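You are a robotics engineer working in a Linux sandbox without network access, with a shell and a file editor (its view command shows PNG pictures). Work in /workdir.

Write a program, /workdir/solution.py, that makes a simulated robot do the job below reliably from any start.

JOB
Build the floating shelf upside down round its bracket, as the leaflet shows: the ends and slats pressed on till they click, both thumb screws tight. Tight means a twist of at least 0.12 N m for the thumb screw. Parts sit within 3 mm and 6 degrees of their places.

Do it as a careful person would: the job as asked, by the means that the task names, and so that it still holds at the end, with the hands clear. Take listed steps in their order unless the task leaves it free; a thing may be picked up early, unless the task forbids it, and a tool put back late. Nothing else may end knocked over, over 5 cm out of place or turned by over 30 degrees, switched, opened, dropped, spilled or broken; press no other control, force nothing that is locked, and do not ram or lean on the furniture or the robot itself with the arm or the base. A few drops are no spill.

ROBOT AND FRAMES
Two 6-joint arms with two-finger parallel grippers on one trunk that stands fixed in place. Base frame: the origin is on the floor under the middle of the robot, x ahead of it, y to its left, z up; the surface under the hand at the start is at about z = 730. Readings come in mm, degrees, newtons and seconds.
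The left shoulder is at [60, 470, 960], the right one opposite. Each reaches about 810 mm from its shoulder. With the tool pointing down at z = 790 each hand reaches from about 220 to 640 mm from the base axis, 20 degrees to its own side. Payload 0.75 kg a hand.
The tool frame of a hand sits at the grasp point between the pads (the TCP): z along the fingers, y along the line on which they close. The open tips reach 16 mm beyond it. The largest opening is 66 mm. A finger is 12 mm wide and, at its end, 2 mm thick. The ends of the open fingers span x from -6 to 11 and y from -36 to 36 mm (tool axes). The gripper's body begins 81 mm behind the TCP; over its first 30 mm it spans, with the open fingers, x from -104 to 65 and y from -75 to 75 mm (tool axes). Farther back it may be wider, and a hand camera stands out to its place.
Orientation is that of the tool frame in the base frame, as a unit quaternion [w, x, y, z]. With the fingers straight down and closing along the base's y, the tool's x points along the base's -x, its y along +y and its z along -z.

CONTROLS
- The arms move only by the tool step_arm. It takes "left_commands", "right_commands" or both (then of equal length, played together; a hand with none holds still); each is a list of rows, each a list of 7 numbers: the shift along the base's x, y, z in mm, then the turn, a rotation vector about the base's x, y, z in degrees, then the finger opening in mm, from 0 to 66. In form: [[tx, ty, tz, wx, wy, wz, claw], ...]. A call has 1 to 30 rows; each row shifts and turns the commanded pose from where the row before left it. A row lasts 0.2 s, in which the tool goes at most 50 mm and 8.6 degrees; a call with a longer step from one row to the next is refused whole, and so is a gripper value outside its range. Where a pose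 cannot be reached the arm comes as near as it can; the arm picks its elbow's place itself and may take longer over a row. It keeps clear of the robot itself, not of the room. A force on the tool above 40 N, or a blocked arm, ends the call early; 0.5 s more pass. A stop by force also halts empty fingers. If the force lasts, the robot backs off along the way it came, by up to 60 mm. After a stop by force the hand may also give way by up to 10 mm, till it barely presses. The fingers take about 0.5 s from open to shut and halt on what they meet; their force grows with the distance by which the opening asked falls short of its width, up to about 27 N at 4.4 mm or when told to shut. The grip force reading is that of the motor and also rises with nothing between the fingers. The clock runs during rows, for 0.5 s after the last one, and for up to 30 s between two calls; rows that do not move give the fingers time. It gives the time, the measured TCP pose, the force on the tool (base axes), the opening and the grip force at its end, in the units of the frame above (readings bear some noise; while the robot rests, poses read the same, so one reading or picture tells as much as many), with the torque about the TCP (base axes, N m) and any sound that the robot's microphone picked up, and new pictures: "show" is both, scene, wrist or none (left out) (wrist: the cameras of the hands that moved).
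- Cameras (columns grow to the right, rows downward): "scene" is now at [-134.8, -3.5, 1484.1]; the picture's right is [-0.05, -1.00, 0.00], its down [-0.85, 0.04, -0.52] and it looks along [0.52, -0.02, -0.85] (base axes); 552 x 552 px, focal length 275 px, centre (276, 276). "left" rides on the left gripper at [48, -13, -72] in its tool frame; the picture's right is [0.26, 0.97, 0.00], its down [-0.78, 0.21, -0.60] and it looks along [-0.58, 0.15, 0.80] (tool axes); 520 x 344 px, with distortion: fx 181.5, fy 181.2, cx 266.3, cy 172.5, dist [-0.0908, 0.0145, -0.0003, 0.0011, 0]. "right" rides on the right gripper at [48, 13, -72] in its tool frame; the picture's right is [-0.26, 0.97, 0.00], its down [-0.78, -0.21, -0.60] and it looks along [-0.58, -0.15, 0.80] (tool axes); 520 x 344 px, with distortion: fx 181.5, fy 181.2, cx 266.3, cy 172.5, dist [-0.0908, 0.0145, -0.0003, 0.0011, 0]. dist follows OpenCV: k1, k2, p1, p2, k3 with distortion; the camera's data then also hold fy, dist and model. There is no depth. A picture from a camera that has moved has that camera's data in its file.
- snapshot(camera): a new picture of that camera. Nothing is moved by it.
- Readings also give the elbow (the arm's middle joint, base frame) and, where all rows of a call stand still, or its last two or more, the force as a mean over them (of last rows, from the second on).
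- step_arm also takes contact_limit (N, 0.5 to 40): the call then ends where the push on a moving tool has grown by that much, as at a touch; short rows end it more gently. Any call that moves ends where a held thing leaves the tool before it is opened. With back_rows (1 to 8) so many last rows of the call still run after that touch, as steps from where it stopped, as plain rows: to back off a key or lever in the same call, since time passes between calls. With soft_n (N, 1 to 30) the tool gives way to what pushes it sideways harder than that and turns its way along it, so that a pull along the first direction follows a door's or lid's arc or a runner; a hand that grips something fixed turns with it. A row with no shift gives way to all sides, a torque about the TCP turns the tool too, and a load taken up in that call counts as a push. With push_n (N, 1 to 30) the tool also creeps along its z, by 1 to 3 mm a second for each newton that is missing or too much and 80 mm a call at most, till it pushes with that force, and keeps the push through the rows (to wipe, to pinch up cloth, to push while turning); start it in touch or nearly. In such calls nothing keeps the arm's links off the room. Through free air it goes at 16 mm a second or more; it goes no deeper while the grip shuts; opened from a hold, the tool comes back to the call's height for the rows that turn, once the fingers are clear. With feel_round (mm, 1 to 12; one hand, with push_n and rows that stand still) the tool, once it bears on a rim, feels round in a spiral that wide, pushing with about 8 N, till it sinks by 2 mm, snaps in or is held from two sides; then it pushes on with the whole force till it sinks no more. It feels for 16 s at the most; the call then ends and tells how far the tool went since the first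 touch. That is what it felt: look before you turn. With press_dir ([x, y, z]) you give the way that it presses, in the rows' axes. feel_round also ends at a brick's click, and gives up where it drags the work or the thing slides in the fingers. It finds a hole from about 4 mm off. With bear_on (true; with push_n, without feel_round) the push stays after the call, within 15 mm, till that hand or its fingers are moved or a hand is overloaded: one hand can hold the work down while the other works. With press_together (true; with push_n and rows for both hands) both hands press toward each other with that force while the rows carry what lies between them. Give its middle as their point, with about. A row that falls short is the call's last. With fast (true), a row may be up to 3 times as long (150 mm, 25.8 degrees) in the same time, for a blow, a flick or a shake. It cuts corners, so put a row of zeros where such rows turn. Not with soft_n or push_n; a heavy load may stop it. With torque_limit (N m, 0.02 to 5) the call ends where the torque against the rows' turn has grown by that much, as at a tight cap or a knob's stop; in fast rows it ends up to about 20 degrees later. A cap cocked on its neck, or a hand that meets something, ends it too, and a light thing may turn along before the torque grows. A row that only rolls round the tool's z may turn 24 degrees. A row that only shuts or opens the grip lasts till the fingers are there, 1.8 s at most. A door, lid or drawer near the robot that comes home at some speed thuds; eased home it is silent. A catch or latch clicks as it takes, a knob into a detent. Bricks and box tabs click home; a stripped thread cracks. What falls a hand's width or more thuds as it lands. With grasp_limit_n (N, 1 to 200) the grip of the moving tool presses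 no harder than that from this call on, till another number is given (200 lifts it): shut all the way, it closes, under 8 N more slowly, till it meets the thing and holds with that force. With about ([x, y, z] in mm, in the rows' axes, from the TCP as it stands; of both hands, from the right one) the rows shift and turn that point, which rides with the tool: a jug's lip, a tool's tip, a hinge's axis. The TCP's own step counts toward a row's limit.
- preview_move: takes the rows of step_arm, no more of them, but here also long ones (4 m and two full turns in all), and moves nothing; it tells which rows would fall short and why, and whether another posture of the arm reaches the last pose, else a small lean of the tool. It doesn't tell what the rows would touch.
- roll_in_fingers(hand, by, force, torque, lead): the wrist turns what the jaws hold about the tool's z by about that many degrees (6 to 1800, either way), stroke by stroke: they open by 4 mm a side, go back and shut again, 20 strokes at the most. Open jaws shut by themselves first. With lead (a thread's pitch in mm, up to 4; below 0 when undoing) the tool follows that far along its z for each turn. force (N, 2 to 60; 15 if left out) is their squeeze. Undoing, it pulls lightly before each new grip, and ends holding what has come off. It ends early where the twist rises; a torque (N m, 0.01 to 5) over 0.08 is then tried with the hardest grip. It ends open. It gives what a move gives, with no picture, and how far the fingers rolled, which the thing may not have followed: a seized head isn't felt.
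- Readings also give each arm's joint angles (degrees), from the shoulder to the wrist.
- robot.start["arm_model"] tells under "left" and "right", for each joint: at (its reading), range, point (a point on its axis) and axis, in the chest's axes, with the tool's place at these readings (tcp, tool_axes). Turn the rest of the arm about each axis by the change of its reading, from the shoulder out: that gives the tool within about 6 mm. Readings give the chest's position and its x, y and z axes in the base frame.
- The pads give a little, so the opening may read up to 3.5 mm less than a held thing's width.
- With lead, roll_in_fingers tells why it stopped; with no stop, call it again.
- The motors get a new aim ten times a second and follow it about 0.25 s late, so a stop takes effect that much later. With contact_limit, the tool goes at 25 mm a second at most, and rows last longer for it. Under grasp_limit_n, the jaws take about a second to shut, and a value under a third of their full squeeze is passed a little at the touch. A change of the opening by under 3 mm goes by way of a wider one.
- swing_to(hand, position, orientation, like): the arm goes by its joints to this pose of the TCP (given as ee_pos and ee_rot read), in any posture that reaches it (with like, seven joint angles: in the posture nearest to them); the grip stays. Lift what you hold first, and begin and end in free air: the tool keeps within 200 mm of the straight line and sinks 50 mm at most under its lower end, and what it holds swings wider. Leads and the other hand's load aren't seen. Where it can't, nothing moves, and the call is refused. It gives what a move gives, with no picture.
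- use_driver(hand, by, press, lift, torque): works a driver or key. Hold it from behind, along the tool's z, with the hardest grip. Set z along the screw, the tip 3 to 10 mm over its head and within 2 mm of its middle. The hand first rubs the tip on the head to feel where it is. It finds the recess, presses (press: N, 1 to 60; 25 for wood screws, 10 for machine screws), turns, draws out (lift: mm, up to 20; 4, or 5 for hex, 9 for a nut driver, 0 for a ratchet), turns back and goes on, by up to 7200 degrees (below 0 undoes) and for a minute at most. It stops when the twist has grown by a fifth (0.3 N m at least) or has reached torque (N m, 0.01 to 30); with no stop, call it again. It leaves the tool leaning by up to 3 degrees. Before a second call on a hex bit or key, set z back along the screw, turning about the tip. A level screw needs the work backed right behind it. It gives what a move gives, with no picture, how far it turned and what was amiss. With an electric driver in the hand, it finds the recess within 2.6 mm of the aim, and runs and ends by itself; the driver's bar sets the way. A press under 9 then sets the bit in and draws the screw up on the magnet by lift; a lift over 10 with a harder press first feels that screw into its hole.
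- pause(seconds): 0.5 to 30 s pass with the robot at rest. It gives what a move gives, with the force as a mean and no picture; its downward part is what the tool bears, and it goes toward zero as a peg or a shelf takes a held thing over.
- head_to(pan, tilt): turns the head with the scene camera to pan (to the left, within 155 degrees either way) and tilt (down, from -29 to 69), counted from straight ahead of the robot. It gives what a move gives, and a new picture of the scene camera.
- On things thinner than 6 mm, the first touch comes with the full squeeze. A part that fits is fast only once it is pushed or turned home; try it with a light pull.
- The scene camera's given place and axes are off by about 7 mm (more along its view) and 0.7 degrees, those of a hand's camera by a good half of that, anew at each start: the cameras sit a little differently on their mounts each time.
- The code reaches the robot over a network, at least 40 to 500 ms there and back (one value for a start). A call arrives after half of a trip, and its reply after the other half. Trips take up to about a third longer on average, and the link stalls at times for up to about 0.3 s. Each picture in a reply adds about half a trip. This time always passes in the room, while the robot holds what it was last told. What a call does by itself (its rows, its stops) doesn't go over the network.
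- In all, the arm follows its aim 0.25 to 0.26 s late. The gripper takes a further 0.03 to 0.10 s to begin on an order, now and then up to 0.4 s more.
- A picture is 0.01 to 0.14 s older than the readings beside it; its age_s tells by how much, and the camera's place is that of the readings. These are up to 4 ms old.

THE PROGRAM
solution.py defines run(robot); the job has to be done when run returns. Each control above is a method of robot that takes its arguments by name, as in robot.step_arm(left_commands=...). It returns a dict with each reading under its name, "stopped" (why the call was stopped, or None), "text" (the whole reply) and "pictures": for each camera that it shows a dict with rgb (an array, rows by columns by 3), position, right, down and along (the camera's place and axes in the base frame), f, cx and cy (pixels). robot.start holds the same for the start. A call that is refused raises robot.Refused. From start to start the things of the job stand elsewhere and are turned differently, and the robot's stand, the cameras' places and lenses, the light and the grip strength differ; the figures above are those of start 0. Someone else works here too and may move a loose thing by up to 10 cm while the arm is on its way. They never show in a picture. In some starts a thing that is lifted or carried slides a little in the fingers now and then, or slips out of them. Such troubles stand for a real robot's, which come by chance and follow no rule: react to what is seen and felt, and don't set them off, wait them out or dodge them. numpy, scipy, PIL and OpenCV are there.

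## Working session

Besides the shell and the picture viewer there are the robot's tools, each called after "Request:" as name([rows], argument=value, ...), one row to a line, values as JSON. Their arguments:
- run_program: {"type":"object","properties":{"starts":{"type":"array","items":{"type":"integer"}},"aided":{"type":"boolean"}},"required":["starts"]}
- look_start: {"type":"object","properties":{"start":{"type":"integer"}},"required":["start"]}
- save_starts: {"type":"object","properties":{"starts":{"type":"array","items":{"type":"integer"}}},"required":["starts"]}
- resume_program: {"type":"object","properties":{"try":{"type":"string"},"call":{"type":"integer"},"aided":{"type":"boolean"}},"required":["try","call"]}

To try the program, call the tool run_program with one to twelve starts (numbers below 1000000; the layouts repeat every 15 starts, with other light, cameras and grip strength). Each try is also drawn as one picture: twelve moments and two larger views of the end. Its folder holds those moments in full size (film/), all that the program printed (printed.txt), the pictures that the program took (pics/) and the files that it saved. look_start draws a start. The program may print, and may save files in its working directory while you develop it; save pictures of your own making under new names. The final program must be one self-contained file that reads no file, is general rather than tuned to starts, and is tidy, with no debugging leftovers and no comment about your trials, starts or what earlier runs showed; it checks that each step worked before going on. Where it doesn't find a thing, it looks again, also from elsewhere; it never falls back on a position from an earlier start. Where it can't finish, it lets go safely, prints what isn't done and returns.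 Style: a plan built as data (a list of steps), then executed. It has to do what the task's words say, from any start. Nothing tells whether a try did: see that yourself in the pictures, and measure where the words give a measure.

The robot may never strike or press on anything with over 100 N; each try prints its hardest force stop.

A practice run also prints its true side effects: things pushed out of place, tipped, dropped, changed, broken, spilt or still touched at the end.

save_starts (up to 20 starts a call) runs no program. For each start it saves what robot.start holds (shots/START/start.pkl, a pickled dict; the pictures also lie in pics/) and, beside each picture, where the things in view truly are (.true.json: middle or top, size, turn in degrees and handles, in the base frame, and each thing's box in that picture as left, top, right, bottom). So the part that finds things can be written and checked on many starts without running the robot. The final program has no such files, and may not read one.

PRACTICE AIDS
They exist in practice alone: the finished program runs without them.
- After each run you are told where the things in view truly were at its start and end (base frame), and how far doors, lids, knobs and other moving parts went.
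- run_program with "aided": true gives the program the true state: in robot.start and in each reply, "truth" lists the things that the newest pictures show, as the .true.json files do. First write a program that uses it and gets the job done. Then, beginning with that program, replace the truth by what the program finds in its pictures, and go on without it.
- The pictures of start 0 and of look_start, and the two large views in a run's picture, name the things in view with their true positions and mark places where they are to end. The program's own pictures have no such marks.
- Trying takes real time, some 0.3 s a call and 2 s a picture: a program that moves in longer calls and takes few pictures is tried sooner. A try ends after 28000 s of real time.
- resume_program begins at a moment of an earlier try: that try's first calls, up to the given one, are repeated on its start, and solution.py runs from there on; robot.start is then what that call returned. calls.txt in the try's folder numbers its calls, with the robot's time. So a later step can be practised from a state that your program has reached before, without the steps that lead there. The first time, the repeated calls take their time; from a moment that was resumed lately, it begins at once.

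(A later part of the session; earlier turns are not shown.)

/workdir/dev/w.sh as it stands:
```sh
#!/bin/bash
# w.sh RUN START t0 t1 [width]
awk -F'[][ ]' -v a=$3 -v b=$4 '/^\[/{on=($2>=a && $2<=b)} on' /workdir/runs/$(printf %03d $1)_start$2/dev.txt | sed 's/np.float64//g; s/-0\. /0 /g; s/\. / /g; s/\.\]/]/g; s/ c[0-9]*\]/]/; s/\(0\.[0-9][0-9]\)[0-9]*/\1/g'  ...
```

```bash
cd /workdir; dev/w.sh 44 19 737 1070 180 | grep -v "stops so far" | grep -v "press [0-9]" | cut -c1-180
```

```text
[737]  look 137 r 0.2s [0 0 -0.4 -0.2 0.1 -0] P0.58/166 B0.41/265 panel:0.58/166[0.4 -0.2 0 0 0 0.1] E[-10.2 3 0] t0.0/0
[737]  look 138 r 0.2s [-0.1 -0.1 -0.1 -0.1 0.1 0] P0.62/167 B0.43/269 bracket:0.84/248[-0.9 0.2 -1.4 0 1.4 -0.1] E[-11.2 2.1 -0.6] t1.4/0
[737] FINAL bracket [-0.86 0.16 -1.39 0.04 1.39 -0.1] high -0.07 ((0.84), 248)
[737] STEP set the plain slat on its dowels
[737] LEG plain slat 4.40 right Stop [6 0 17 0 -162 -0] [508.78 -29.03 781] -91.74
[740]  look 139 r 0.1s [-0.5 0.2 0.8 0 0 -0.1] P0.60/111 B0.45/161 plain slat:0.85/113[0 -0.1 0 0 0 0.7] E[-14.6 3 0] t0.0/0
[744]  look 140 r 0.1s [-0.3 0 -0.3 0 -0.1 -0.2] P0.85/40 B0.53/152 plain slat:0.81/157[0.1 -0.4 0 0 0 0.1] E[-14.5 2.7 0] t0.0/0
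[746]  look 141 r 0.1s [-0.1 0.3 0.3 0 -0.1 0.1] P0.90/56 B0.54/143 plain slat:0.79/172[0.2 0.2 0 0 0 -0.1] E[-14.3 2.8 0] t0.0/0
[750] at plain slat [-0.13 0.52 -0.45 -0.18 -0.15 -0.11]
[751] width 54.50 27.70
[754]  look 142 r 0.2s [0.2 0.3 0.3 0 0 -0.1] P0.88/51 B0.65/86 plain slat:0.87/171[0 0 0 0.1 -0.1 0] E[-14.8 3.9 -0.2] t0.2/0
[758]  look 143 r 0.2s [-0.4 -0.4 0.5 -0.1 -0.1 -0] P0.59/99 B0.58/333 panel:0.59/99[-2.5 -0.6 0 0 0 0.9] E[-11.4 3.3 0] t0.0/0 plain slat:0.79/170[-0.1 0 -3.4 0.2 0 -0.2] E[-10.6 
[760]  look 144 r 0.3s [0 -0.5 0 0 -0.1 -0] P0.64/68 B0.62/328 panel:0.64/68[0.5 -0.2 0 0 0 -0.1] E[-10.9 3.1 0] t0.0/0 plain slat:0.77/170[0 0 0.1 -0.1 0 0] E[-11.8 2 -0] t3.2/3
[762]  look 145 r 0.3s [0.1 0 0.2 0 0 -0.1] P0.50/78 B0.61/286 panel:0.50/78[0 0.2 0 0 0 -0] E[-10.9 3.3 0] t0.0/0 plain slat:0.82/170[0 0 0 0 0 -0] E[-11.2 1.7 -0.3] t3.2/3
[764]  look 146 r 0.3s [0.2 -0.2 -0.1 0 0 -0] P0.44/83 B0.62/265 panel:0.44/83[0 0.1 0 0 0 -0.1] E[-10.9 3.4 0] t0.0/0 plain slat:0.85/170[0 0 0 0.1 0 -0] E[-11.2 1.7 0.8] t3.6/3
[767]  >> step_arm stopped in row 2 (right hand): the held thing left the tool; the commanded pose is now the measured one
[767] TROUBLE set the plain slat on its dowels the right arm was stopped: stopped in row 2 (right hand): the held thing left the tool; the commanded pose is now the measured one 
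[767]  >> step_arm stopped in row 1 (right hand): the held thing left the tool; the commanded pose is now the measured one
[767] TROUBLE2 the left arm was stopped: stopped in row 1 (right hand): the held thing left the tool; the commanded pose is now the measured one 
[780] STEP make sure of the panel's place
[786]  look 147 r 0.1s [-0.9 -0.7 0.6 0 0 -0] P0.22/173 B0.61/364 
[790]  look 148 r 0.1s [0.6 0 0.6 0.1 0 0.1] P0.36/241 B0.66/306 
[793]  look 149 r 0.2s [0 0.3 -1 0 0.1 0.2] P0.23/211 B0.52/209 
[793] confirm [0.17 0.17 0.26 0.26 0.25 0.37 0.47 0.36 0.24 0.27 0.2 0.23 0.2]
[793] STEP find the parts
[800]  look 150 r 0.1s [-0.3 -0.2 0.2 -0.1 0 0] P0.57/250 B0.61/304 
[803]  look 151 r 0.1s [0.4 0.2 -0.2 -0.1 0 0] P0.60/254 B0.69/300 
[806]  look 152 r 0.2s [-0.2 0.4 -1.1 0 0.1 0.1] P0.36/207 B0.56/202 
[815]  look 153 r 0.2s [0.1 -0.3 0.1 -0.1 -0.1 0] P0.57/269 B0.57/242 
[818]  look 154 r 0.1s [0.2 0.5 0 0.1 -0.1 0.2] P0.44/285 B0.76/275 
[821]  look 155 r 0.1s [-0.2 0.1 -1 0.1 0.2 0.1] P0.32/196 B0.69/217 
[830]  look 156 r 0.1s [0.1 0 0.3 -0.1 -0.1 -0] P0.51/224 B0.57/360 
[834]  look 157 r 0.2s [-0.1 0.4 -0.2 0.1 0 0.1] P0.36/206 B0.58/228 
[839]  look 158 r 0.1s [0 0.3 -0.3 -0.1 0 -0] P0.44/301 B0.53/279 
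[839] found plain slat 0.59 [516.79 -26.94 787.33] 2.55
[839] STEP set the plain slat on its dowels
[839] STEP press the plain slat till it clicks
[846]  look 159 r 0.3s [-0.2 0 0.2 -0.1 0 -0.1] P0.60/236 B0.58/286 panel:0.60/236[-0.9 0.1 0 0 0 0.3] E[-11.5 2.7 0] t0.0/0
[852]  >> step_arm heard: snap
[856]  look 160 r 0.3s [-0.6 0 0.4 0 -0.1 -0] P0.58/232 B0.55/297 panel:0.58/232[-0.4 -0.2 0 0 0 0.1] E[-11.9 2.5 0] t0.0/0
[856] STEP set the drilled slat on its dowels
[856] LEG drilled slat 2.36 right Stop [6 0 17 0 -162 -0] [460.08 -25.7 781] -91.35
[861]  look 161 r 0.1s [0 -0.2 0.2 0 0 -0.1] P0.70/103 B0.58/386 drilled slat:0.82/121[0.8 0.4 0 0 0 -0] E[-12.8 3 0] t0.0/0
[865]  look 162 r 0.1s [-0.3 -0.1 0.1 -0.3 -0.1 -0.3] P0.70/119 B0.58/309 drilled slat:0.89/175[-0.4 0 0 0 0 0] E[-13.2 3 0] t0.0/0
[867]  look 163 r 0.2s [-0.2 0 -0.2 0 0.1 0] P0.65/89 B0.66/241 drilled slat:0.90/185[0.4 -0.1 0 0 0 0] E[-12.8 2.9 0] t0.0/0
[876] at drilled slat [-0.95 -1.3 -1.53 -0.13 -0.05 0.45]
[877] width 54.80 28.20
[879]  look 164 r 0.2s [0.1 0 0.1 0 0 -0] P0.56/69 B0.64/193 drilled slat:0.93/189[0 -0.1 0.2 -0.1 -0.1 0.1] E[-13.5 3.1 0.8] t0.5/1
[883]  look 165 r 0.3s [0.2 0.5 -0.2 -0.3 0 0.1] P0.68/78 B0.79/150 panel:0.68/78[1.6 -0.2 0 0 0 -0.4] E[-10.3 2.9 0] t0.0/0 drilled slat:0.87/189[-0.1 0 0.1 -0.1 0 -0] E[-10.5 3.6
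[885]  look 166 r 0.2s [-0.1 -0.3 -0.3 -0.1 0.1 -0.1] P0.84/61 B0.63/342 panel:0.84/61[-0.2 -0.9 0 0 0 0] E[-10.5 2 0] t0.0/0 drilled slat:0.84/189[-0.1 0.1 0.1 0 0 -0] E[-10.7 2.7
[888]  look 167 r 0.2s [-0.1 -0.3 0 -0.2 0.1 0] P0.87/63 B0.64/321 panel:0.87/63[0 -0.4 0 0 0 0.1] E[-10.6 1.6 0] t0.0/0 drilled slat:0.93/189[-0.1 0 0.1 0.1 0 0] E[-11.3 2.6 1.3] 
[890]  look 168 r 0.3s [-0.1 -0.2 -0.1 -0.1 0 -0.1] P0.87/64 B0.63/305 panel:0.87/64[-0.2 0.1 0 0 0 -0.4] E[-10.7 1.7 0] t0.0/0 drilled slat:0.91/188[-0.1 0 0.1 0 0 0] E[-11.6 2.4 
[891] hover [0 -0.5 8] [-0.42 0.19 7.86]
[892]  bear (0, 0) 2.50 [-0.2 -0.4 5.3 3.6 -0.1 -0] d(472,-29,788)y-91t3
[895]  bear [0.09 -0.97] 3 [0.1 0 4.7 3.9 -0.4 0] d(472,-29,788)y-91t4
[897]  bear [0.65 -1.34] 3 [0.6 0.1 4.7 3.9 -0.1 -0] d(472,-28,788)y-91t4
[899]  bear [1.22 -1.71] 3 [0.8 0.2 4.7 3.8 -0.1 -0] d(472,-28,788)y-91t3
[901]  bear [1.64 -1.98] 3 [0.8 0.1 4.7 3.9 0.3 0.1] d(472,-28,788)y-91t3
[903]  bear [-0.05 -0.88] 3 [0.7 0.1 4.7 3.5 0.1 0.1] d(472,-28,788)y-91t3
[904]  bear [0.72 0.06] 2 [0.8 0.3 4.7 3.8 -0.1 0.1] d(472,-28,788)y-91t3
[909]  look 169 r 0.2s [-0.2 -0.3 0.1 -0.1 0 0] P0.74/68 B0.64/399 panel:0.74/68[-0.4 -0.2 0 0 0 0.4] E[-11.2 1.5 0] t0.0/0
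[909]  look 170 r 0.1s [-0.2 -0.1 -0.3 0 0 -0.1] P0.74/66 B0.61/400 drilled slat:0.88/177[-0.2 -0.1 1.1 0 0.1 -0.2] E[-11.6 1.8 0.1] t0.1/0
[909] FINAL drilled slat [-0.18 -0.11 1.06 0.01 0.1 -0.24] high 1.37 ((0.87), 177)
[909] STEP press the drilled slat till it clicks
[914]  look 171 r 0.2s [-0.1 0 0.5 -0.1 -0.1 0.1] P0.73/184 B0.66/225 panel:0.73/184[0.5 0.5 0 0 0 0.1] E[-11 2.4 0] t0.0/0
[922]  >> step_arm heard: snap
[926]  look 172 r 0.2s [-0.2 -0.1 -0.3 -0.1 0 -0] P0.74/187 B0.66/223 panel:0.74/187[0.3 0.1 0 0 0 -0.1] E[-10.7 2.4 0] t0.0/0
[926] STEP put the right thumb screw in
[926] LEG thumb screw 6.10 left Stop [-4 -3 37 -34 128 15] [458.59 -135.73 787] -91.40
[933]  look 173 l 0.1s [0.9 -0.2 0.5 0.2 0.1 -0] P0.72/25 B0.65/129 thumb screw:0.80/31[-1.5 1 -0.9 0.3 0.9 0.1] E[-4.1 4.9 -0.2] t9.9/0
[937]  look 174 l 0.1s [0.3 -0.2 -0.1 -0.1 -0.1 -0.2] P0.77/96 B0.63/187 thumb screw:0.52/48[0.8 0.5 0.4 0.1 -0.2 0] E[-4.3 4 0.1] t9.7/0
[939]  look 175 l 0.1s [0.1 0 0 0 -0.1 -0] P0.74/69 B0.67/126 thumb screw:0.46/56[0.6 -0.1 0.3 0 -0.2 0.1] E[-4.8 3.6 0.3] t9.5/0
[942] at thumb screw [-0.48 0.84 -0.73 -0.11 0.19 0.01]
[944] width 21.40 28.10
[946]  look 176 l 0.1s [0 0.2 -0.3 -0.1 0 -0.1] P0.76/77 B0.72/149 thumb screw:0.88/45[3.8 2.7 1.1 4.3 -7.4 0.1] E[-5.7 1.4 0.7] t1.0/0
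[950]  look 177 l 0.2s [-0.4 0.9 0.6 0 -0.1 -0.1] P0.84/138 B0.74/213 panel:0.84/138[1.7 0.2 0 0 0 0.4] E[-9.6 2.3 0] t0.0/0 thumb screw:0.72/49[-0.2 0 -0.1 0 0 -0] E[-9.8 2.2 0.2]
[953]  look 178 l 0.2s [-0.2 0.6 -0.1 0.1 0 -0.1] P0.78/149 B0.46/156 panel:0.78/149[0.2 0.2 0 0 0 -0] E[-9.4 2.5 0] t0.0/0 thumb screw:0.81/49[0.1 -0.2 0 -0.1 -0.2 -0] E[-10.4 2.3
[953] TROUBLE put the right thumb screw in the left arm does not reach 
[961]  look 179 l 0.2s [0 0 -0.3 -0.1 -0.1 -0.2] P0.74/63 B0.69/142 thumb screw:0.83/49[-0.2 0 -0.1 0.1 0.1 -0] E[-5.4 0.9 0.7] t9.5/9
[963]  look 180 l 0.1s [0.1 0.1 0.4 0 -0.1 -0.1] P0.81/15 B0.73/111 thumb screw:0.74/49[-0.2 0.2 0.1 0.3 0.2 0] E[-5.3 1 -0.2] t9.5/9
[965]  look 181 l 0.1s [0 0.3 -0.1 0 0 -0.1] P0.50/14 B0.71/89 thumb screw:0.81/49[0 -0.1 0 0 -0.1 -0] E[-5.3 1 0.4] t9.4/9
[972]  look 182 l 0.1s [0.2 0.2 0 0 0 0.1] P0.77/96 B0.65/140 thumb screw:0.25/48[2 0.5 0.6 0 -0.2 -0] E[-1.8 16.4 3.6] t9.3/96 ABS:thum1
[972] TROUBLE2 the thumb screw is not where it was 
[982] STEP make sure of the panel's place
[986]  look 183 r 0.2s [0.2 -0.4 0.2 0 -0.1 -0.1] P0.77/208 B0.69/381 
[989]  look 184 r 0.1s [0.2 0.1 -0.5 0.2 0.1 0.2] P0.70/113 B0.61/266 
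[994]  look 185 r 0.1s [0.4 0.6 -0.1 -0.2 0.1 0.1] P0.66/106 B0.68/335 
[994] confirm [0.29 0.31 0.32 0.38 0.35 0.67 0.67 0.68 0.25 0.26 0.19 0.17 0.15]
[994] STEP find the parts
[1010]  look 186 l 0.1s [0 -0.2 -0.3 0 -0.1 -0.1] P0.53/94 B0.71/206 
[1014]  look 187 l 0.1s [0.5 0.1 -1 0.1 0 -0.1] P0.64/199 B0.69/139 
[1018]  look 188 l 0.1s [0.6 0.1 -0.3 0 0 0] P0.72/92 B0.80/303 
[1023]  look 189 l 0.1s [0.8 -0.7 0 0 0 0.1] P0.80/247 B0.76/220 
[1027]  look 190 l 0.1s [0.2 0.4 -0.4 0.1 0 0.1] P0.83/74 B0.74/313 
[1034]  look 191 l 0.1s [0.1 -0.5 -0.1 -0.1 0.1 0] P0.58/165 B0.63/272 
[1034] screw [465.66 84.9 784] [((0.25), 0, 'panel')]
[1038]  look 192 l 0.1s [-0.5 0.1 0.5 -0.2 0 -0] P0.82/121 B0.86/117 
[1040]  look 193 l 0.1s [-0.5 -0.6 -0.1 0.1 -0.1 -0.1] P0.00/0 B0.97/91 
[1047]  look 194 l 0.1s [0.4 -0.4 0.2 0 -0.1 0] P0.46/71 B0.68/224 
[1047] screw [620.66 254.9 802] [((0.22), 42, None), ((0.23), 11, None), ((0.2), 100, None), ((0.2), 28, None)]
[1053]  look 195 l 0.1s [0.3 -0.3 -0.5 0.1 -0.1 -0.1] P0.73/84 B0.52/118 
[1058]  look 196 l 0.1s [0.5 0.3 0 0.1 -0.1 0] P0.83/58 B0.60/143 
[1066]  look 197 l 0.1s [0.3 0 -0.3 -0.1 0 -0.1] P0.66/214 B0.78/154 
[1066] screw [508.16 202.4 748] [((0.59), 97, None), ((0.46), 48, None), ((0.48), 46, None), ((0.45), 34, None)]
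[1066] STEP put the right thumb screw in
[1066] LEG thumb screw 8.90 right Passing [0 1 38 -119 119 16] [456.6 -135.29 787] -2.15
```

```bash
cd /workdir; wc -l src/*; cat src/a_math* src/b_shapes* src/c_parts*
```

```text
   122 src/a_math.py
   126 src/b_shapes.py
    51 src/c_parts.py
   245 src/d_vision.py
    61 src/e_kinematics.py
   191 src/f_arm.py
   197 src/g_scene.py
   334 src/h_planning.py
   403 src/i1_finding.py
   154 src/i2_looking.py
   241 src/j_handling.py
   420 src/k_seating.py
   223 src/m_plan.py
  2768 total
"""Builds the floating shelf upside down round its bracket.

Lengths are in mm and angles in degrees. A pose is a 4 x 4 matrix. Things are found by
fitting edge models to the pictures, and the same fits correct the arms' readings.
"""
import collections
import copy
import functools
import itertools
import re

import cv2
import numpy as np
from scipy.linalg import block_diag
from scipy.spatial import ConvexHull
from scipy.spatial.transform import Rotation

# ---------------------------------------------------------------- poses

X, Y, Z = np.eye(3)


def pose(rotation=None, place=(0, 0, 0)):
    result = np.eye(4)
    result[:3, 3] = place
    if rotation is not None:
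        result[:3, :3] = rotation
    return result


def poses(rotations, places):
    """A stack of poses."""
    result = np.tile(np.eye(4), (len(places), 1, 1))
    result[:, :3, :3], result[:, :3, 3] = rotations.as_matrix(), places
    return result


def shift(x=0.0, y=0.0, z=0.0):
    return pose(None, (x, y, z))


def rotation_of(vector):
    """The rotation matrix of a rotation vector."""
    x, y, z = np.radians(vector)
    angle = np.sqrt(x * x + y * y + z * z) + 1e-12
    k = np.array([[0, -z, y], [z, 0, -x], [-y, x, 0]]) / angle
    return np.eye(3) + np.sin(angle) * k + (1 - np.cos(angle)) * k @ k


def vector_of(matrix):
    return Rotation.from_matrix(matrix[:3, :3]).as_rotvec(degrees=True)


def turn(axis, angle):
    return pose(rotation_of(axis * angle))


def inverse(a):
    return pose(a[:3, :3].T, -a[:3, :3].T @ a[:3, 3])


def carry(a, points):
    return np.asarray(points, float) @ a[:3, :3].T + a[:3, 3]


def twist(step):
    return pose(rotation_of(step[3:]), step[:3])


def gap(a, b):
    """The shift and turn, in a's own axes, that lead from pose a to pose b."""
    step = inverse(a) @ b
    return np.r_[step[:3, 3], vector_of(step)]


def moved(a, step):
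    """Pose a shifted along the base's axes."""
    return pose(None, step) @ a


def norm(v):
    return np.linalg.norm(v, axis=-1)


def unit(v):
    return v / (norm(v)[..., None] + 1e-12)


def heading(a):
    return np.degrees(np.arctan2(a[1, 0], a[0, 0]))


def tilt(a):
    """The angle between a pose's z axis and the vertical."""
    return np.degrees(np.arccos(a[..., 2, 2].clip(-1, 1)))


def between(a, b, share):
    """The pose at that share of the straight way from a to b."""
    return a @ twist(gap(a, b) * share)


def squared(matrix):
    """The rotation nearest to a matrix."""
    u, _, v = np.linalg.svd(matrix)
    return u @ v


class Link:
    """A pose that a fit may change. A chain of links places a thing or a camera."""

    def __init__(self, value):
        self.value = np.array(value, float)


def end_of(chain):
    result = np.eye(4)
    for link in chain:
        result = result @ link.value
    return result


# ---------------------------------------------------------------- shapes

EDGE_STEP = 2.0


def corners(box):
    return np.array(list(itertools.product(box[0:2], box[2:4], box[4:6])), float)


def ring(x, y, z, radius, count=16):
    angles = np.arange(count) * 2 * np.pi / count
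    return np.c_[x + radius * np.cos(angles), y + radius * np.sin(angles), np.full(count, z)]


def outline(points):
    return list(zip(points, np.roll(points, -1, 0)))


def carve(boxes, cuts):
    """The edges and the filled cells of a union of boxes less some other boxes."""
    every = np.array(list(boxes) + list(cuts), float)
    ticks = [np.unique(every[:, 2 * k:2 * k + 2]) for k in range(3)]
    middles = np.stack(np.meshgrid(*[(t[1:] + t[:-1]) / 2 for t in ticks], indexing="ij"), -1)
    inside = [((middles > box[::2]) & (middles < box[1::2])).all(-1) for box in every]
    filled = np.any(inside[:len(boxes)], 0) & ~np.any(inside[len(boxes):], 0)
    edges = []
    for k in range(3):
        u, v = [axis for axis in range(3) if axis != k]
        cells = np.pad(np.moveaxis(filled, k, 2), 1).astype(int)
        creased = (cells[1:, 1:] + cells[:-1, 1:] + cells[1:, :-1] + cells[:-1, :-1]) % 2
        changes = np.diff(creased, axis=2)
        for (i, j, first), (_, _, last) in zip(np.argwhere(changes > 0), np.argwhere(changes < 0)):
            ends = np.zeros((2, 3))
            ends[:, u], ends[:, v], ends[:, k] = ticks[u][i], ticks[v][j], ticks[k][[first, last]]
            edges.append(ends)
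    solids, left = [], filled.copy()
    while left.any():
        low = np.argwhere(left)[0]
        high = low + 1
        for k in range(3):
            while high[k] < filled.shape[k]:
                wider = high + np.eye(3, dtype=int)[k]
                if not filled[tuple(map(slice, low, wider))].all():
                    break
                high = wider
        left[tuple(map(slice, low, high))] = False
        solids.append([ticks[k][i] for k in range(3) for i in (low[k], high[k])])
    return edges, solids


class Shape:
    """Edges to look for, and convex solids that hide edges and stand in the way.

    Boxes and cuts are (x0, x1, y0, y1, z0, z1), pins (x, y, radius, z0, z1), holes
    (x, y, z, radius), lines pairs of points and hulls lists of points.
    """

    def __init__(self, boxes=(), cuts=(), pins=(), holes=(), lines=(), hulls=()):
        edges, cells = carve(boxes, cuts) if boxes else ([], [])
        edges += list(lines)
        hulls = [np.array(hull, float) for hull in hulls] + [corners(cell) for cell in cells]
        for x, y, radius, low, high in pins:
            hulls.append(np.r_[ring(x, y, low, radius), ring(x, y, high, radius)])
            edges += outline(ring(x, y, low, radius)) + outline(ring(x, y, high, radius))
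        for hole in holes:
            edges += outline(ring(*hole, 12))
        self.pins, self.edges, self.hulls = pins, np.array(edges, float).reshape(-1, 2, 3), hulls
        self.points, self.steps, self.owners = self.sample(self.edges)
        self.corners = np.concatenate(hulls)
        self.low, self.high = self.corners.min(0), self.corners.max(0)
        faces = [np.unique(ConvexHull(hull).equations.round(6), axis=0) for hull in hulls]
        most = max(map(len, faces))
        self.planes = np.array([np.resize(face, (most, 4)) for face in faces], np.float32)

    def surround(self, margin):
        """A box that leaves a margin round the shape."""
        return Shape([np.c_[self.low - margin, self.high + margin].ravel()])

    @staticmethod
    def sample(edges):
        spans = edges[:, 1] - edges[:, 0]
        counts = np.maximum(1, np.round(norm(spans) / EDGE_STEP)).astype(int)
        which = np.repeat(np.arange(len(edges)), counts)
        place = np.arange(counts.sum()) - np.repeat(np.cumsum(counts) - counts, counts) + 0.5
        steps = (spans / counts[:, None])[which]
        return edges[which, 0] + steps * place[:, None], steps, which

    def marks(self, eye):
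        """Points on the edges and on the pins' outlines as seen from eye, their steps and their edges."""
        if not self.pins:
            return self.points, self.steps, self.owners
        sides = []
        for x, y, radius, low, high in self.pins:
            away = eye[:2] - (x, y)
            spread = np.arccos(min(1.0, radius / (norm(away) + 1e-9)))
            for angle in np.arctan2(away[1], away[0]) + np.array([spread, -spread]):
                u, v = x + radius * np.cos(angle), y + radius * np.sin(angle)
                sides.append([(u, v, low), (u, v, high)])
        points, steps, owners = self.sample(np.array(sides))
        return np.r_[self.points, points], np.r_[self.steps, steps], np.r_[self.owners, owners + len(self.edges)]

    def hides(self, eye, points, grow=-0.1):
        """Whether the shape lies between the eye and each of the points."""
        rays = points - eye + 1e-9
        first, second = (self.low - 2 - eye) / rays, (self.high + 2 - eye) / rays
        result = (np.minimum(first, second).max(1).clip(0) < np.maximum(first, second).min(1).clip(None, 1))
        if result.any():
            normals = self.planes[..., :3]
            start = normals @ eye.astype(np.float32) + self.planes[..., 3] - grow
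            rate = np.tensordot(rays[result].astype(np.float32), normals, (1, 2))
            crossing = -start / np.where(rate == 0, 1e-9, rate)
            enter = np.where(rate < 0, crossing, 0).max(2).clip(0)
            leave = np.where(rate >= 0, crossing, 1).min(2).clip(None, 1)
            result[result] = (enter < leave).any(1)
        return result

    def clearance(self, points):
        """A lower bound of each point's distance from the shape, below zero inside it."""
        result = np.maximum(self.low - points, points - self.high).max(1)
        near = result < 25
        if near.any():
            heights = np.tensordot(points[near].astype(np.float32), self.planes[..., :3], (1, 2))
            result[near] = (heights + self.planes[..., 3]).max(2).min(1)
        return result


# ---------------------------------------------------------------- the parts
# Each part's origin is the middle of its foot, with x along its length and z up. The panel,
# the bracket and the board have y along their length and x away from the robot.

TABLE_Z, BOARD_Z = 730.0, 739.0
BLOCK_DEPTH, THREAD_START, THREAD_END = 20.0, 14.0, 20.0
GROOVES, DOWELS, ARMS = (-60, 0, 60), (-163, 163), (-110, 110)

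RAILS = [(-82, -72, -130, 130, 0, 8.5), (-115, -105, -388, -198, 0, 12), (105, 115, -388, -198, 0, 12)]
STOCK = [(128, 160, 265, 385, 0, 24)] + [(-170, 170, y - 27.5, y + 27.5, 12, 18) for y in (-248, -338)]
BOARD, STOCKED = (Shape([(-175, 175, -400, 400, -9, 0), *RAILS, *stock]) for stock in ([], STOCK))
BLOCK_PLACE, BLOCK_HOLES = shift(144, 325), [(0, y, 24) for y in (-30, 30)]
BLOCK = Shape([(-16, 16, -60, 60, 0, 24)], holes=[(*at, 3.5) for at in BLOCK_HOLES])
PANEL = Shape([(-60, 60, -170, 170, 0, 10), (52, 60, -170, 170, 10, 48)],
              [(-52.4, 44.4, y - 6.35, y + 6.35, 5, 11) for y in GROOVES],
              pins=[(x, y, 3, 10, 16) for x in (-39, 31) for y in DOWELS])
RIB = Shape([(-48, 48, -6, 6, 0, 37)], [(-6.5, 6.5, -7, 7, 21, 38)])
SPAR = Shape([(-150, 150, -6, 6, 0, 32)], [(x - 6.6, x + 6.6, -7, 7, -1, 17.7) for x in GROOVES]
             + [(x - 8.4, x + 8.4, -7, 7, 8.2, 25) for x in ARMS])
END = Shape([(-55.6, 55.6, -7, 7, 0, 32)], pins=[(x, 0, 3, 32, 36.5) for x in (-28, 28)])
BRACKET = Shape([(-50, -46, -152, 152, 0, 31)] + [(-46, 50, y - 7.5, y + 7.5, 8.5, 23.5) for y in ARMS],
                holes=[(-23.5, y, 23.5, 4.2) for y in ARMS])
SLAT = Shape([(-170, 170, -27.5, 27.5, 0, 6)], holes=[(x, 0, 6, 3.3) for x in DOWELS])
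DRILLED = Shape([(-170, 170, -27.5, 27.5, 0, 6)],
                holes=[(x, 0, 6, 3.3) for x in DOWELS] + [(x, 0, 6, r) for x in ARMS for r in (3, 6.5)])
SLATS = (SLAT, DRILLED)
SCREW = Shape(pins=[(0, 0, 2.5, 0, 20), (0, 0, 11.2, 20, 31)])
KIT = [("panel", PANEL, 1), ("rib", RIB, 3), ("spar", SPAR, 1), ("end", END, 2), ("bracket", BRACKET, 1),
       ("plain slat", SLAT, 1), ("drilled slat", DRILLED, 1), ("thumb screw", SCREW, 2)]

# How each part may rest, and on what heights.
UPRIGHT, FLAT, HEADLONG = np.eye(4), turn(X, 90), turn(X, 180)
RESTS = {
    PANEL: [(UPRIGHT, BOARD_Z)],
    SCREW: [(UPRIGHT, BOARD_Z)],
    BRACKET: [(UPRIGHT, BOARD_Z), (turn(Y, 4.9), BOARD_Z), (turn(Y, 4.9), TABLE_Z)],
    **{shape: [(UPRIGHT, BOARD_Z + 12), (UPRIGHT, BOARD_Z)] for shape in SLATS},
    **{shape: list(itertools.product((UPRIGHT, FLAT), (BOARD_Z, TABLE_Z, BOARD_Z + 10))) for shape in (SPAR, END, RIB)},
}

# A finger's own axes are the tool's x, the tool's z, and outward from its pad.
FINGER = Shape(
    lines=[((-1.25, 16.35, 0), (-23.57, -45.66, 6.22)), ((-1.25, 16.0, 0.07), (8.3, 16.38, 0)),
           ((8.38, 16.64, 1.87), (17.84, -29.73, 22.06))],
    hulls=[[(-1.2, 16, 0.1), (8.2, 16, 0.1), (-1.2, 16, 1.8), (8.2, 16, 1.8), (-26, -53, 7), (-26, -53, 16),
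            (15, -38, 5.5), (20, -42, 26), (-12, -57, 27), (15, -57, 7)],
           np.r_[ring(21, -50, 7, 7.5, 8), ring(21, -50, 26, 7.5, 8)], corners((-16, 19.5, -82, -56, 7, 27))])


def finger_pose(side, opening):
    return pose(np.array([[1, 0, 0], [0, 0, side], [0, 1, 0]]), (0, side * opening / 2, 0))
```

```bash
cd /workdir; cat src/j_handling*
```

```text
# ---------------------------------------------------------------- taking, carrying and leaving parts

EASY_LEG, DETOUR_COST = 7.0, 1.5


def outward(arm, place):
    """The level direction from an arm's shoulder to a pose. Joints have the least play that way."""
    return unit((place[:3, 3] - shoulder(arm.hand)) * (1, 1, 0))


def load(arm, force, point):
    """The force and torque at the tool that make a force at some point."""
    return np.r_[force, np.cross(point - arm.pose[:3, 3], force)]


def tool_for(arm, place):
    return place @ inverse(arm.held.link.value)


def holds(arm, width):
    return abs(arm.width + 1.2 - width) < min(2.5, width / 2)


def take_hold(arm, part, grasp, refuge):
    part.put(part.pose, arm)
    arm.held, part.grasp, part.refuge, part.misfit = part, grasp, refuge, False
    part.square_to_pads()


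def pick(bench, arm, part, grasp):
    """Shuts the fingers on a part, after a look from the side and two on the way down."""
    park(bench, arm.other)
    look_from(bench, arm, part.middle, not_along(part.length))
    bench.check(arm, part, 3)
    away = Z - 0.2 * outward(arm, part.pose)
    travel(bench, arm, moved(part.pose @ grasp.pose, 65 * away), 12)
    bench.check(arm, part, 0.7)
    arm.opening = opening_for(bench, part.pose @ grasp.pose, grasp.width, part, part)[0]
    arm.glide(moved(part.pose @ grasp.pose, 30 * Z + 2 * away), rest=1)
    bench.check(arm, part, 0.5)
    target = part.pose @ grasp.pose
    bench.knocked |= Stop(bench, part, part.pose).brushes(grasp)
    for height in (18, 6, 0):
        arm.glide(moved(target, height * Z), 5)
    arm.go(target, grasp.within, 4, tries=6)
    say('at', part.name, gap(target, arm.pose))
    arm.grip(0)
    say('width', arm.width, arm.squeeze)
    if not holds(arm, grasp.width):
        let_go(bench, arm)
        raise Trouble(f"the fingers missed the {part.name}")
    take_hold(arm, part, grasp, part.pose)


def let_go(bench, arm, on=None):
    """Opens the fingers no wider than they need, draws them off, and only then opens them wide."""
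    part, arm.held = arm.held, None
    if part is bench.panel:
        part.put(shift(*part.pose[:2, 3], BOARD_Z) @ turn(Z, heading(part.pose)))
    elif part:
        part.put(part.pose, on)
    arm.grip(opening_for(bench, arm.pose, arm.width + 1.2, part, part)[0] if part else arm.width + 10)
    arm.glide(moved(arm.pose, 45 * Z), 6)
    arm.grip(FULL_OPENING)


def lift(bench, arm):
    arm.glide(moved(arm.pose, 60 * Z), 8, rest=1)
    return bench.look(arm)


def check_grip(part, view):
    """Gives up a hold in which a part has swung or slid far. Setting it down brings it back."""
    share, count = agreement([view], part)
    if share < 0.35 and count > 80:
        part.link.value = inverse(part.grasp.pose)
        raise Trouble(f"the {part.name} has shifted in the fingers")


def hand_over(bench, taker, grasp, place, refuge):
    """Has the other hand hold its part at a pose in the air, and takes it from there."""
    giver, part = taker.other, taker.other.held
    travel(bench, giver, tool_for(giver, place), 8)
    bench.look(giver)
    taker.opening = FULL_OPENING
    travel(bench, taker, part.pose @ grasp.pose @ shift(z=-STAND_OFF), 12)
    for back, size in ((70, 4), (35, 2), (18, 1.2)):
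        taker.glide(part.pose @ grasp.pose @ shift(z=-back), 8, rest=1)
        view = bench.look(taker, {part: seen_from(grasp.pose @ PINCH, np.repeat([size, 0.6 * size], 3))})
        taker.opening = min(grasp.width + 16, FULL_OPENING) if back < 70 else FULL_OPENING
    if agreement([view], part)[0] < 0.4:
        raise Trouble(f"the {part.name} is not seen well in the {giver.hand} hand")
    target = part.pose @ grasp.pose
    taker.glide(target, 4)
    taker.go(target, 2, 4)
    say('at', part.name, gap(target, taker.pose))
    taker.grip(0)
    if not holds(taker, grasp.width):
        raise Trouble(f"the {taker.hand} hand missed the {part.name}")
    giver.held = None
    take_hold(taker, part, grasp, refuge)
    giver.grip(opening_for(bench, giver.pose, giver.width + 1.2, part, part)[0])
    giver.glide(giver.pose @ shift(z=-STAND_OFF), 8)
    park(bench, giver)
    bench.look(taker)


def set_out(bench, leg):
    """Gets a part off the bench and into the hand of a leg."""
    part, arm, grasp, bench.leg = leg.start.part, leg.arm, leg.grasp, leg
    say('LEG', part.name, leg.cost, arm.hand, type(leg.start).__name__, gap(np.eye(4), grasp.pose).round(), leg.goal.place[:3, 3], heading(leg.goal.place))
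    if isinstance(leg.start, Passing):
        _, given, place = leg.start.ways[bench.arms.index(arm), GRASPS[part.shape].index(grasp)]
        pick(bench, arm.other, part, given)
        check_grip(part, lift(bench, arm.other))
        hand_over(bench, arm, grasp, place, leg.goal.place)
    else:
        pick(bench, arm, part, grasp)
        check_grip(part, lift(bench, arm))
    if bench.knocked:
        confirm_panel(bench, arm.other)


def put_down(bench, arm, place):
    """Sets the held part down lightly, and looks where it has come to lie."""
    part, away = arm.held, Z - 0.15 * outward(arm, place)
    if part.shape is SCREW and stand_screw(bench, arm, place):
        return
    travel(bench, arm, tool_for(arm, moved(place, 50 * away)), 12)
    for height in (25, 10, 3):
        bench.look(arm)
        arm.glide(tool_for(arm, moved(place, height * away)), 5)
    for _ in range(3):
        height = part.pose[2, 3] - place[2, 3]
        arm.through([tool_for(arm, moved(place, height * Z))] * 2, push=load(arm, -2 * Z, part.middle))
        if part.pose[2, 3] - place[2, 3] > height - 0.8:
            break
    aside = (part.pose - place)[:3, 3] * (1, 1, 0)
    let_go(bench, arm)
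    part.put(moved(place, aside))
    bench.check(arm, part, 1.8)


def starts_of(bench, part):
    """The ways to get hold of a part: as it lies, or else by way of the other hand."""
    start = Stop(bench, part, part.pose)
    yield start
    yield Passing(start)


def in_zone(part, zone):
    return any(body.shape.clearance(carry(inverse(body.pose) @ part.pose, part.shape.points)).min() < 0 for body in zone)


def way_out(bench, part, zone):
    """A leg that takes a part to a free spot outside a zone, which is a list of bodies."""
    return next((leg for start in starts_of(bench, part) if (leg := best_detour(start, zone)).arm), None)


def move(bench, leg):
    set_out(bench, leg)
    put_down(bench, leg.arm, leg.goal.place)


def carry_off(bench, part, zone):
    if not (leg := way_out(bench, part, zone)):
        raise Trouble(f"there is no other place for the {part.name}")
    move(bench, leg)


def clear(bench, zone, parts):
    for part in parts:
        if in_zone(part, zone):
            carry_off(bench, part, zone)


def make_room(bench, part):
    """Carries off the loose things that keep the hands from a part. Tells whether there were any."""
    alone, others = Stop(bench, part, part.pose), [other for other in bench.loose() if other is not part]
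    alone.apart = alone.apart + others
    for _, grasp in sorted(ranked(alone, 0) + ranked(alone, 1), key=lambda choice: choice[0])[:10]:
        zone = [Body(HAND_ZONE, [Link(part.pose @ grasp.pose)])]
        if any(in_zone(other, zone) for other in others):
            clear(bench, zone, others)
            return True
    return False


def best_route(bench, parts, goals):
    """The first leg of the best way to one of some stops: straight, by a free spot, or from hand to hand."""
    for starts in zip(*[starts_of(bench, part) for part in parts]):
        leg = Leg(np.inf)
        if isinstance(starts[0], Stop) or parts[0].shape is SCREW:
            for start, goal in itertools.product(starts, goals):
                leg = cheapest([leg, best_leg(start, goal, leg.cost)])
        if leg.cost > EASY_LEG:
            detour = cheapest(best_detour(start, [], goals) for start in starts)
            leg = cheapest([leg, detour._replace(cost=detour.cost + DETOUR_COST)])
        if leg.arm:
            return leg
    return Leg(np.inf)


def fetch(bench, name, seat, lift_by=0.0):
    """Gets a loose part into a hand that reaches its seat. Gives the arm, and the seat turned to suit."""
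    for _ in range(5):
        parts = bench.loose(name)
        seats, zone = alike(parts[0].shape, seat), [Body(parts[0].shape.surround(8), [bench.panel.link, Link(seat)])]
        clear(bench, zone, [part for part in bench.loose() if part.name != name])
        first = [part for part in parts if in_zone(part, zone)] or [part for part in parts if tilt(part.pose) > 60]
        for group in (first[:1], parts):
            goals = [Stop(bench, (group or parts)[0], bench.panel.pose @ each, True, lift_by) for each in seats]
            if (leg := best_route(bench, group, goals)).arm:
                break
        else:
            if any(make_room(bench, part) for part in parts):
                continue
            for part in parts:
                part.lose()
            raise Trouble(f"no hand can bring the {name} to its place")
        set_out(bench, leg)
        if leg.goal in goals:
            return leg.arm, seats[goals.index(leg.goal)]
        put_down(bench, leg.arm, leg.goal.place)
    raise Trouble(f"the {name} did not get to its place")


def drag(bench, target):
    """Slides the panel over the board toward a pose."""
    panel = bench.panel
    leg = best_leg(Stop(bench, panel, panel.pose), Stop(bench, panel, target, lift=80))
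    if leg.arm is None:
        raise Trouble("no hand can slide the panel")
    arm, bench.leg = leg.arm, leg
    pick(bench, arm, panel, leg.grasp)
    goal = tool_for(arm, target)
    goal[2, 3] = arm.pose[2, 3]
    arm.glide(goal, 5, rest=2)
    arm.glide(moved(goal, (goal - arm.pose)[:3, 3] * (0.7, 0.7, 0)), 2, rest=2)
    let_go(bench, arm)
    bench.check(arm, panel, 3)
```

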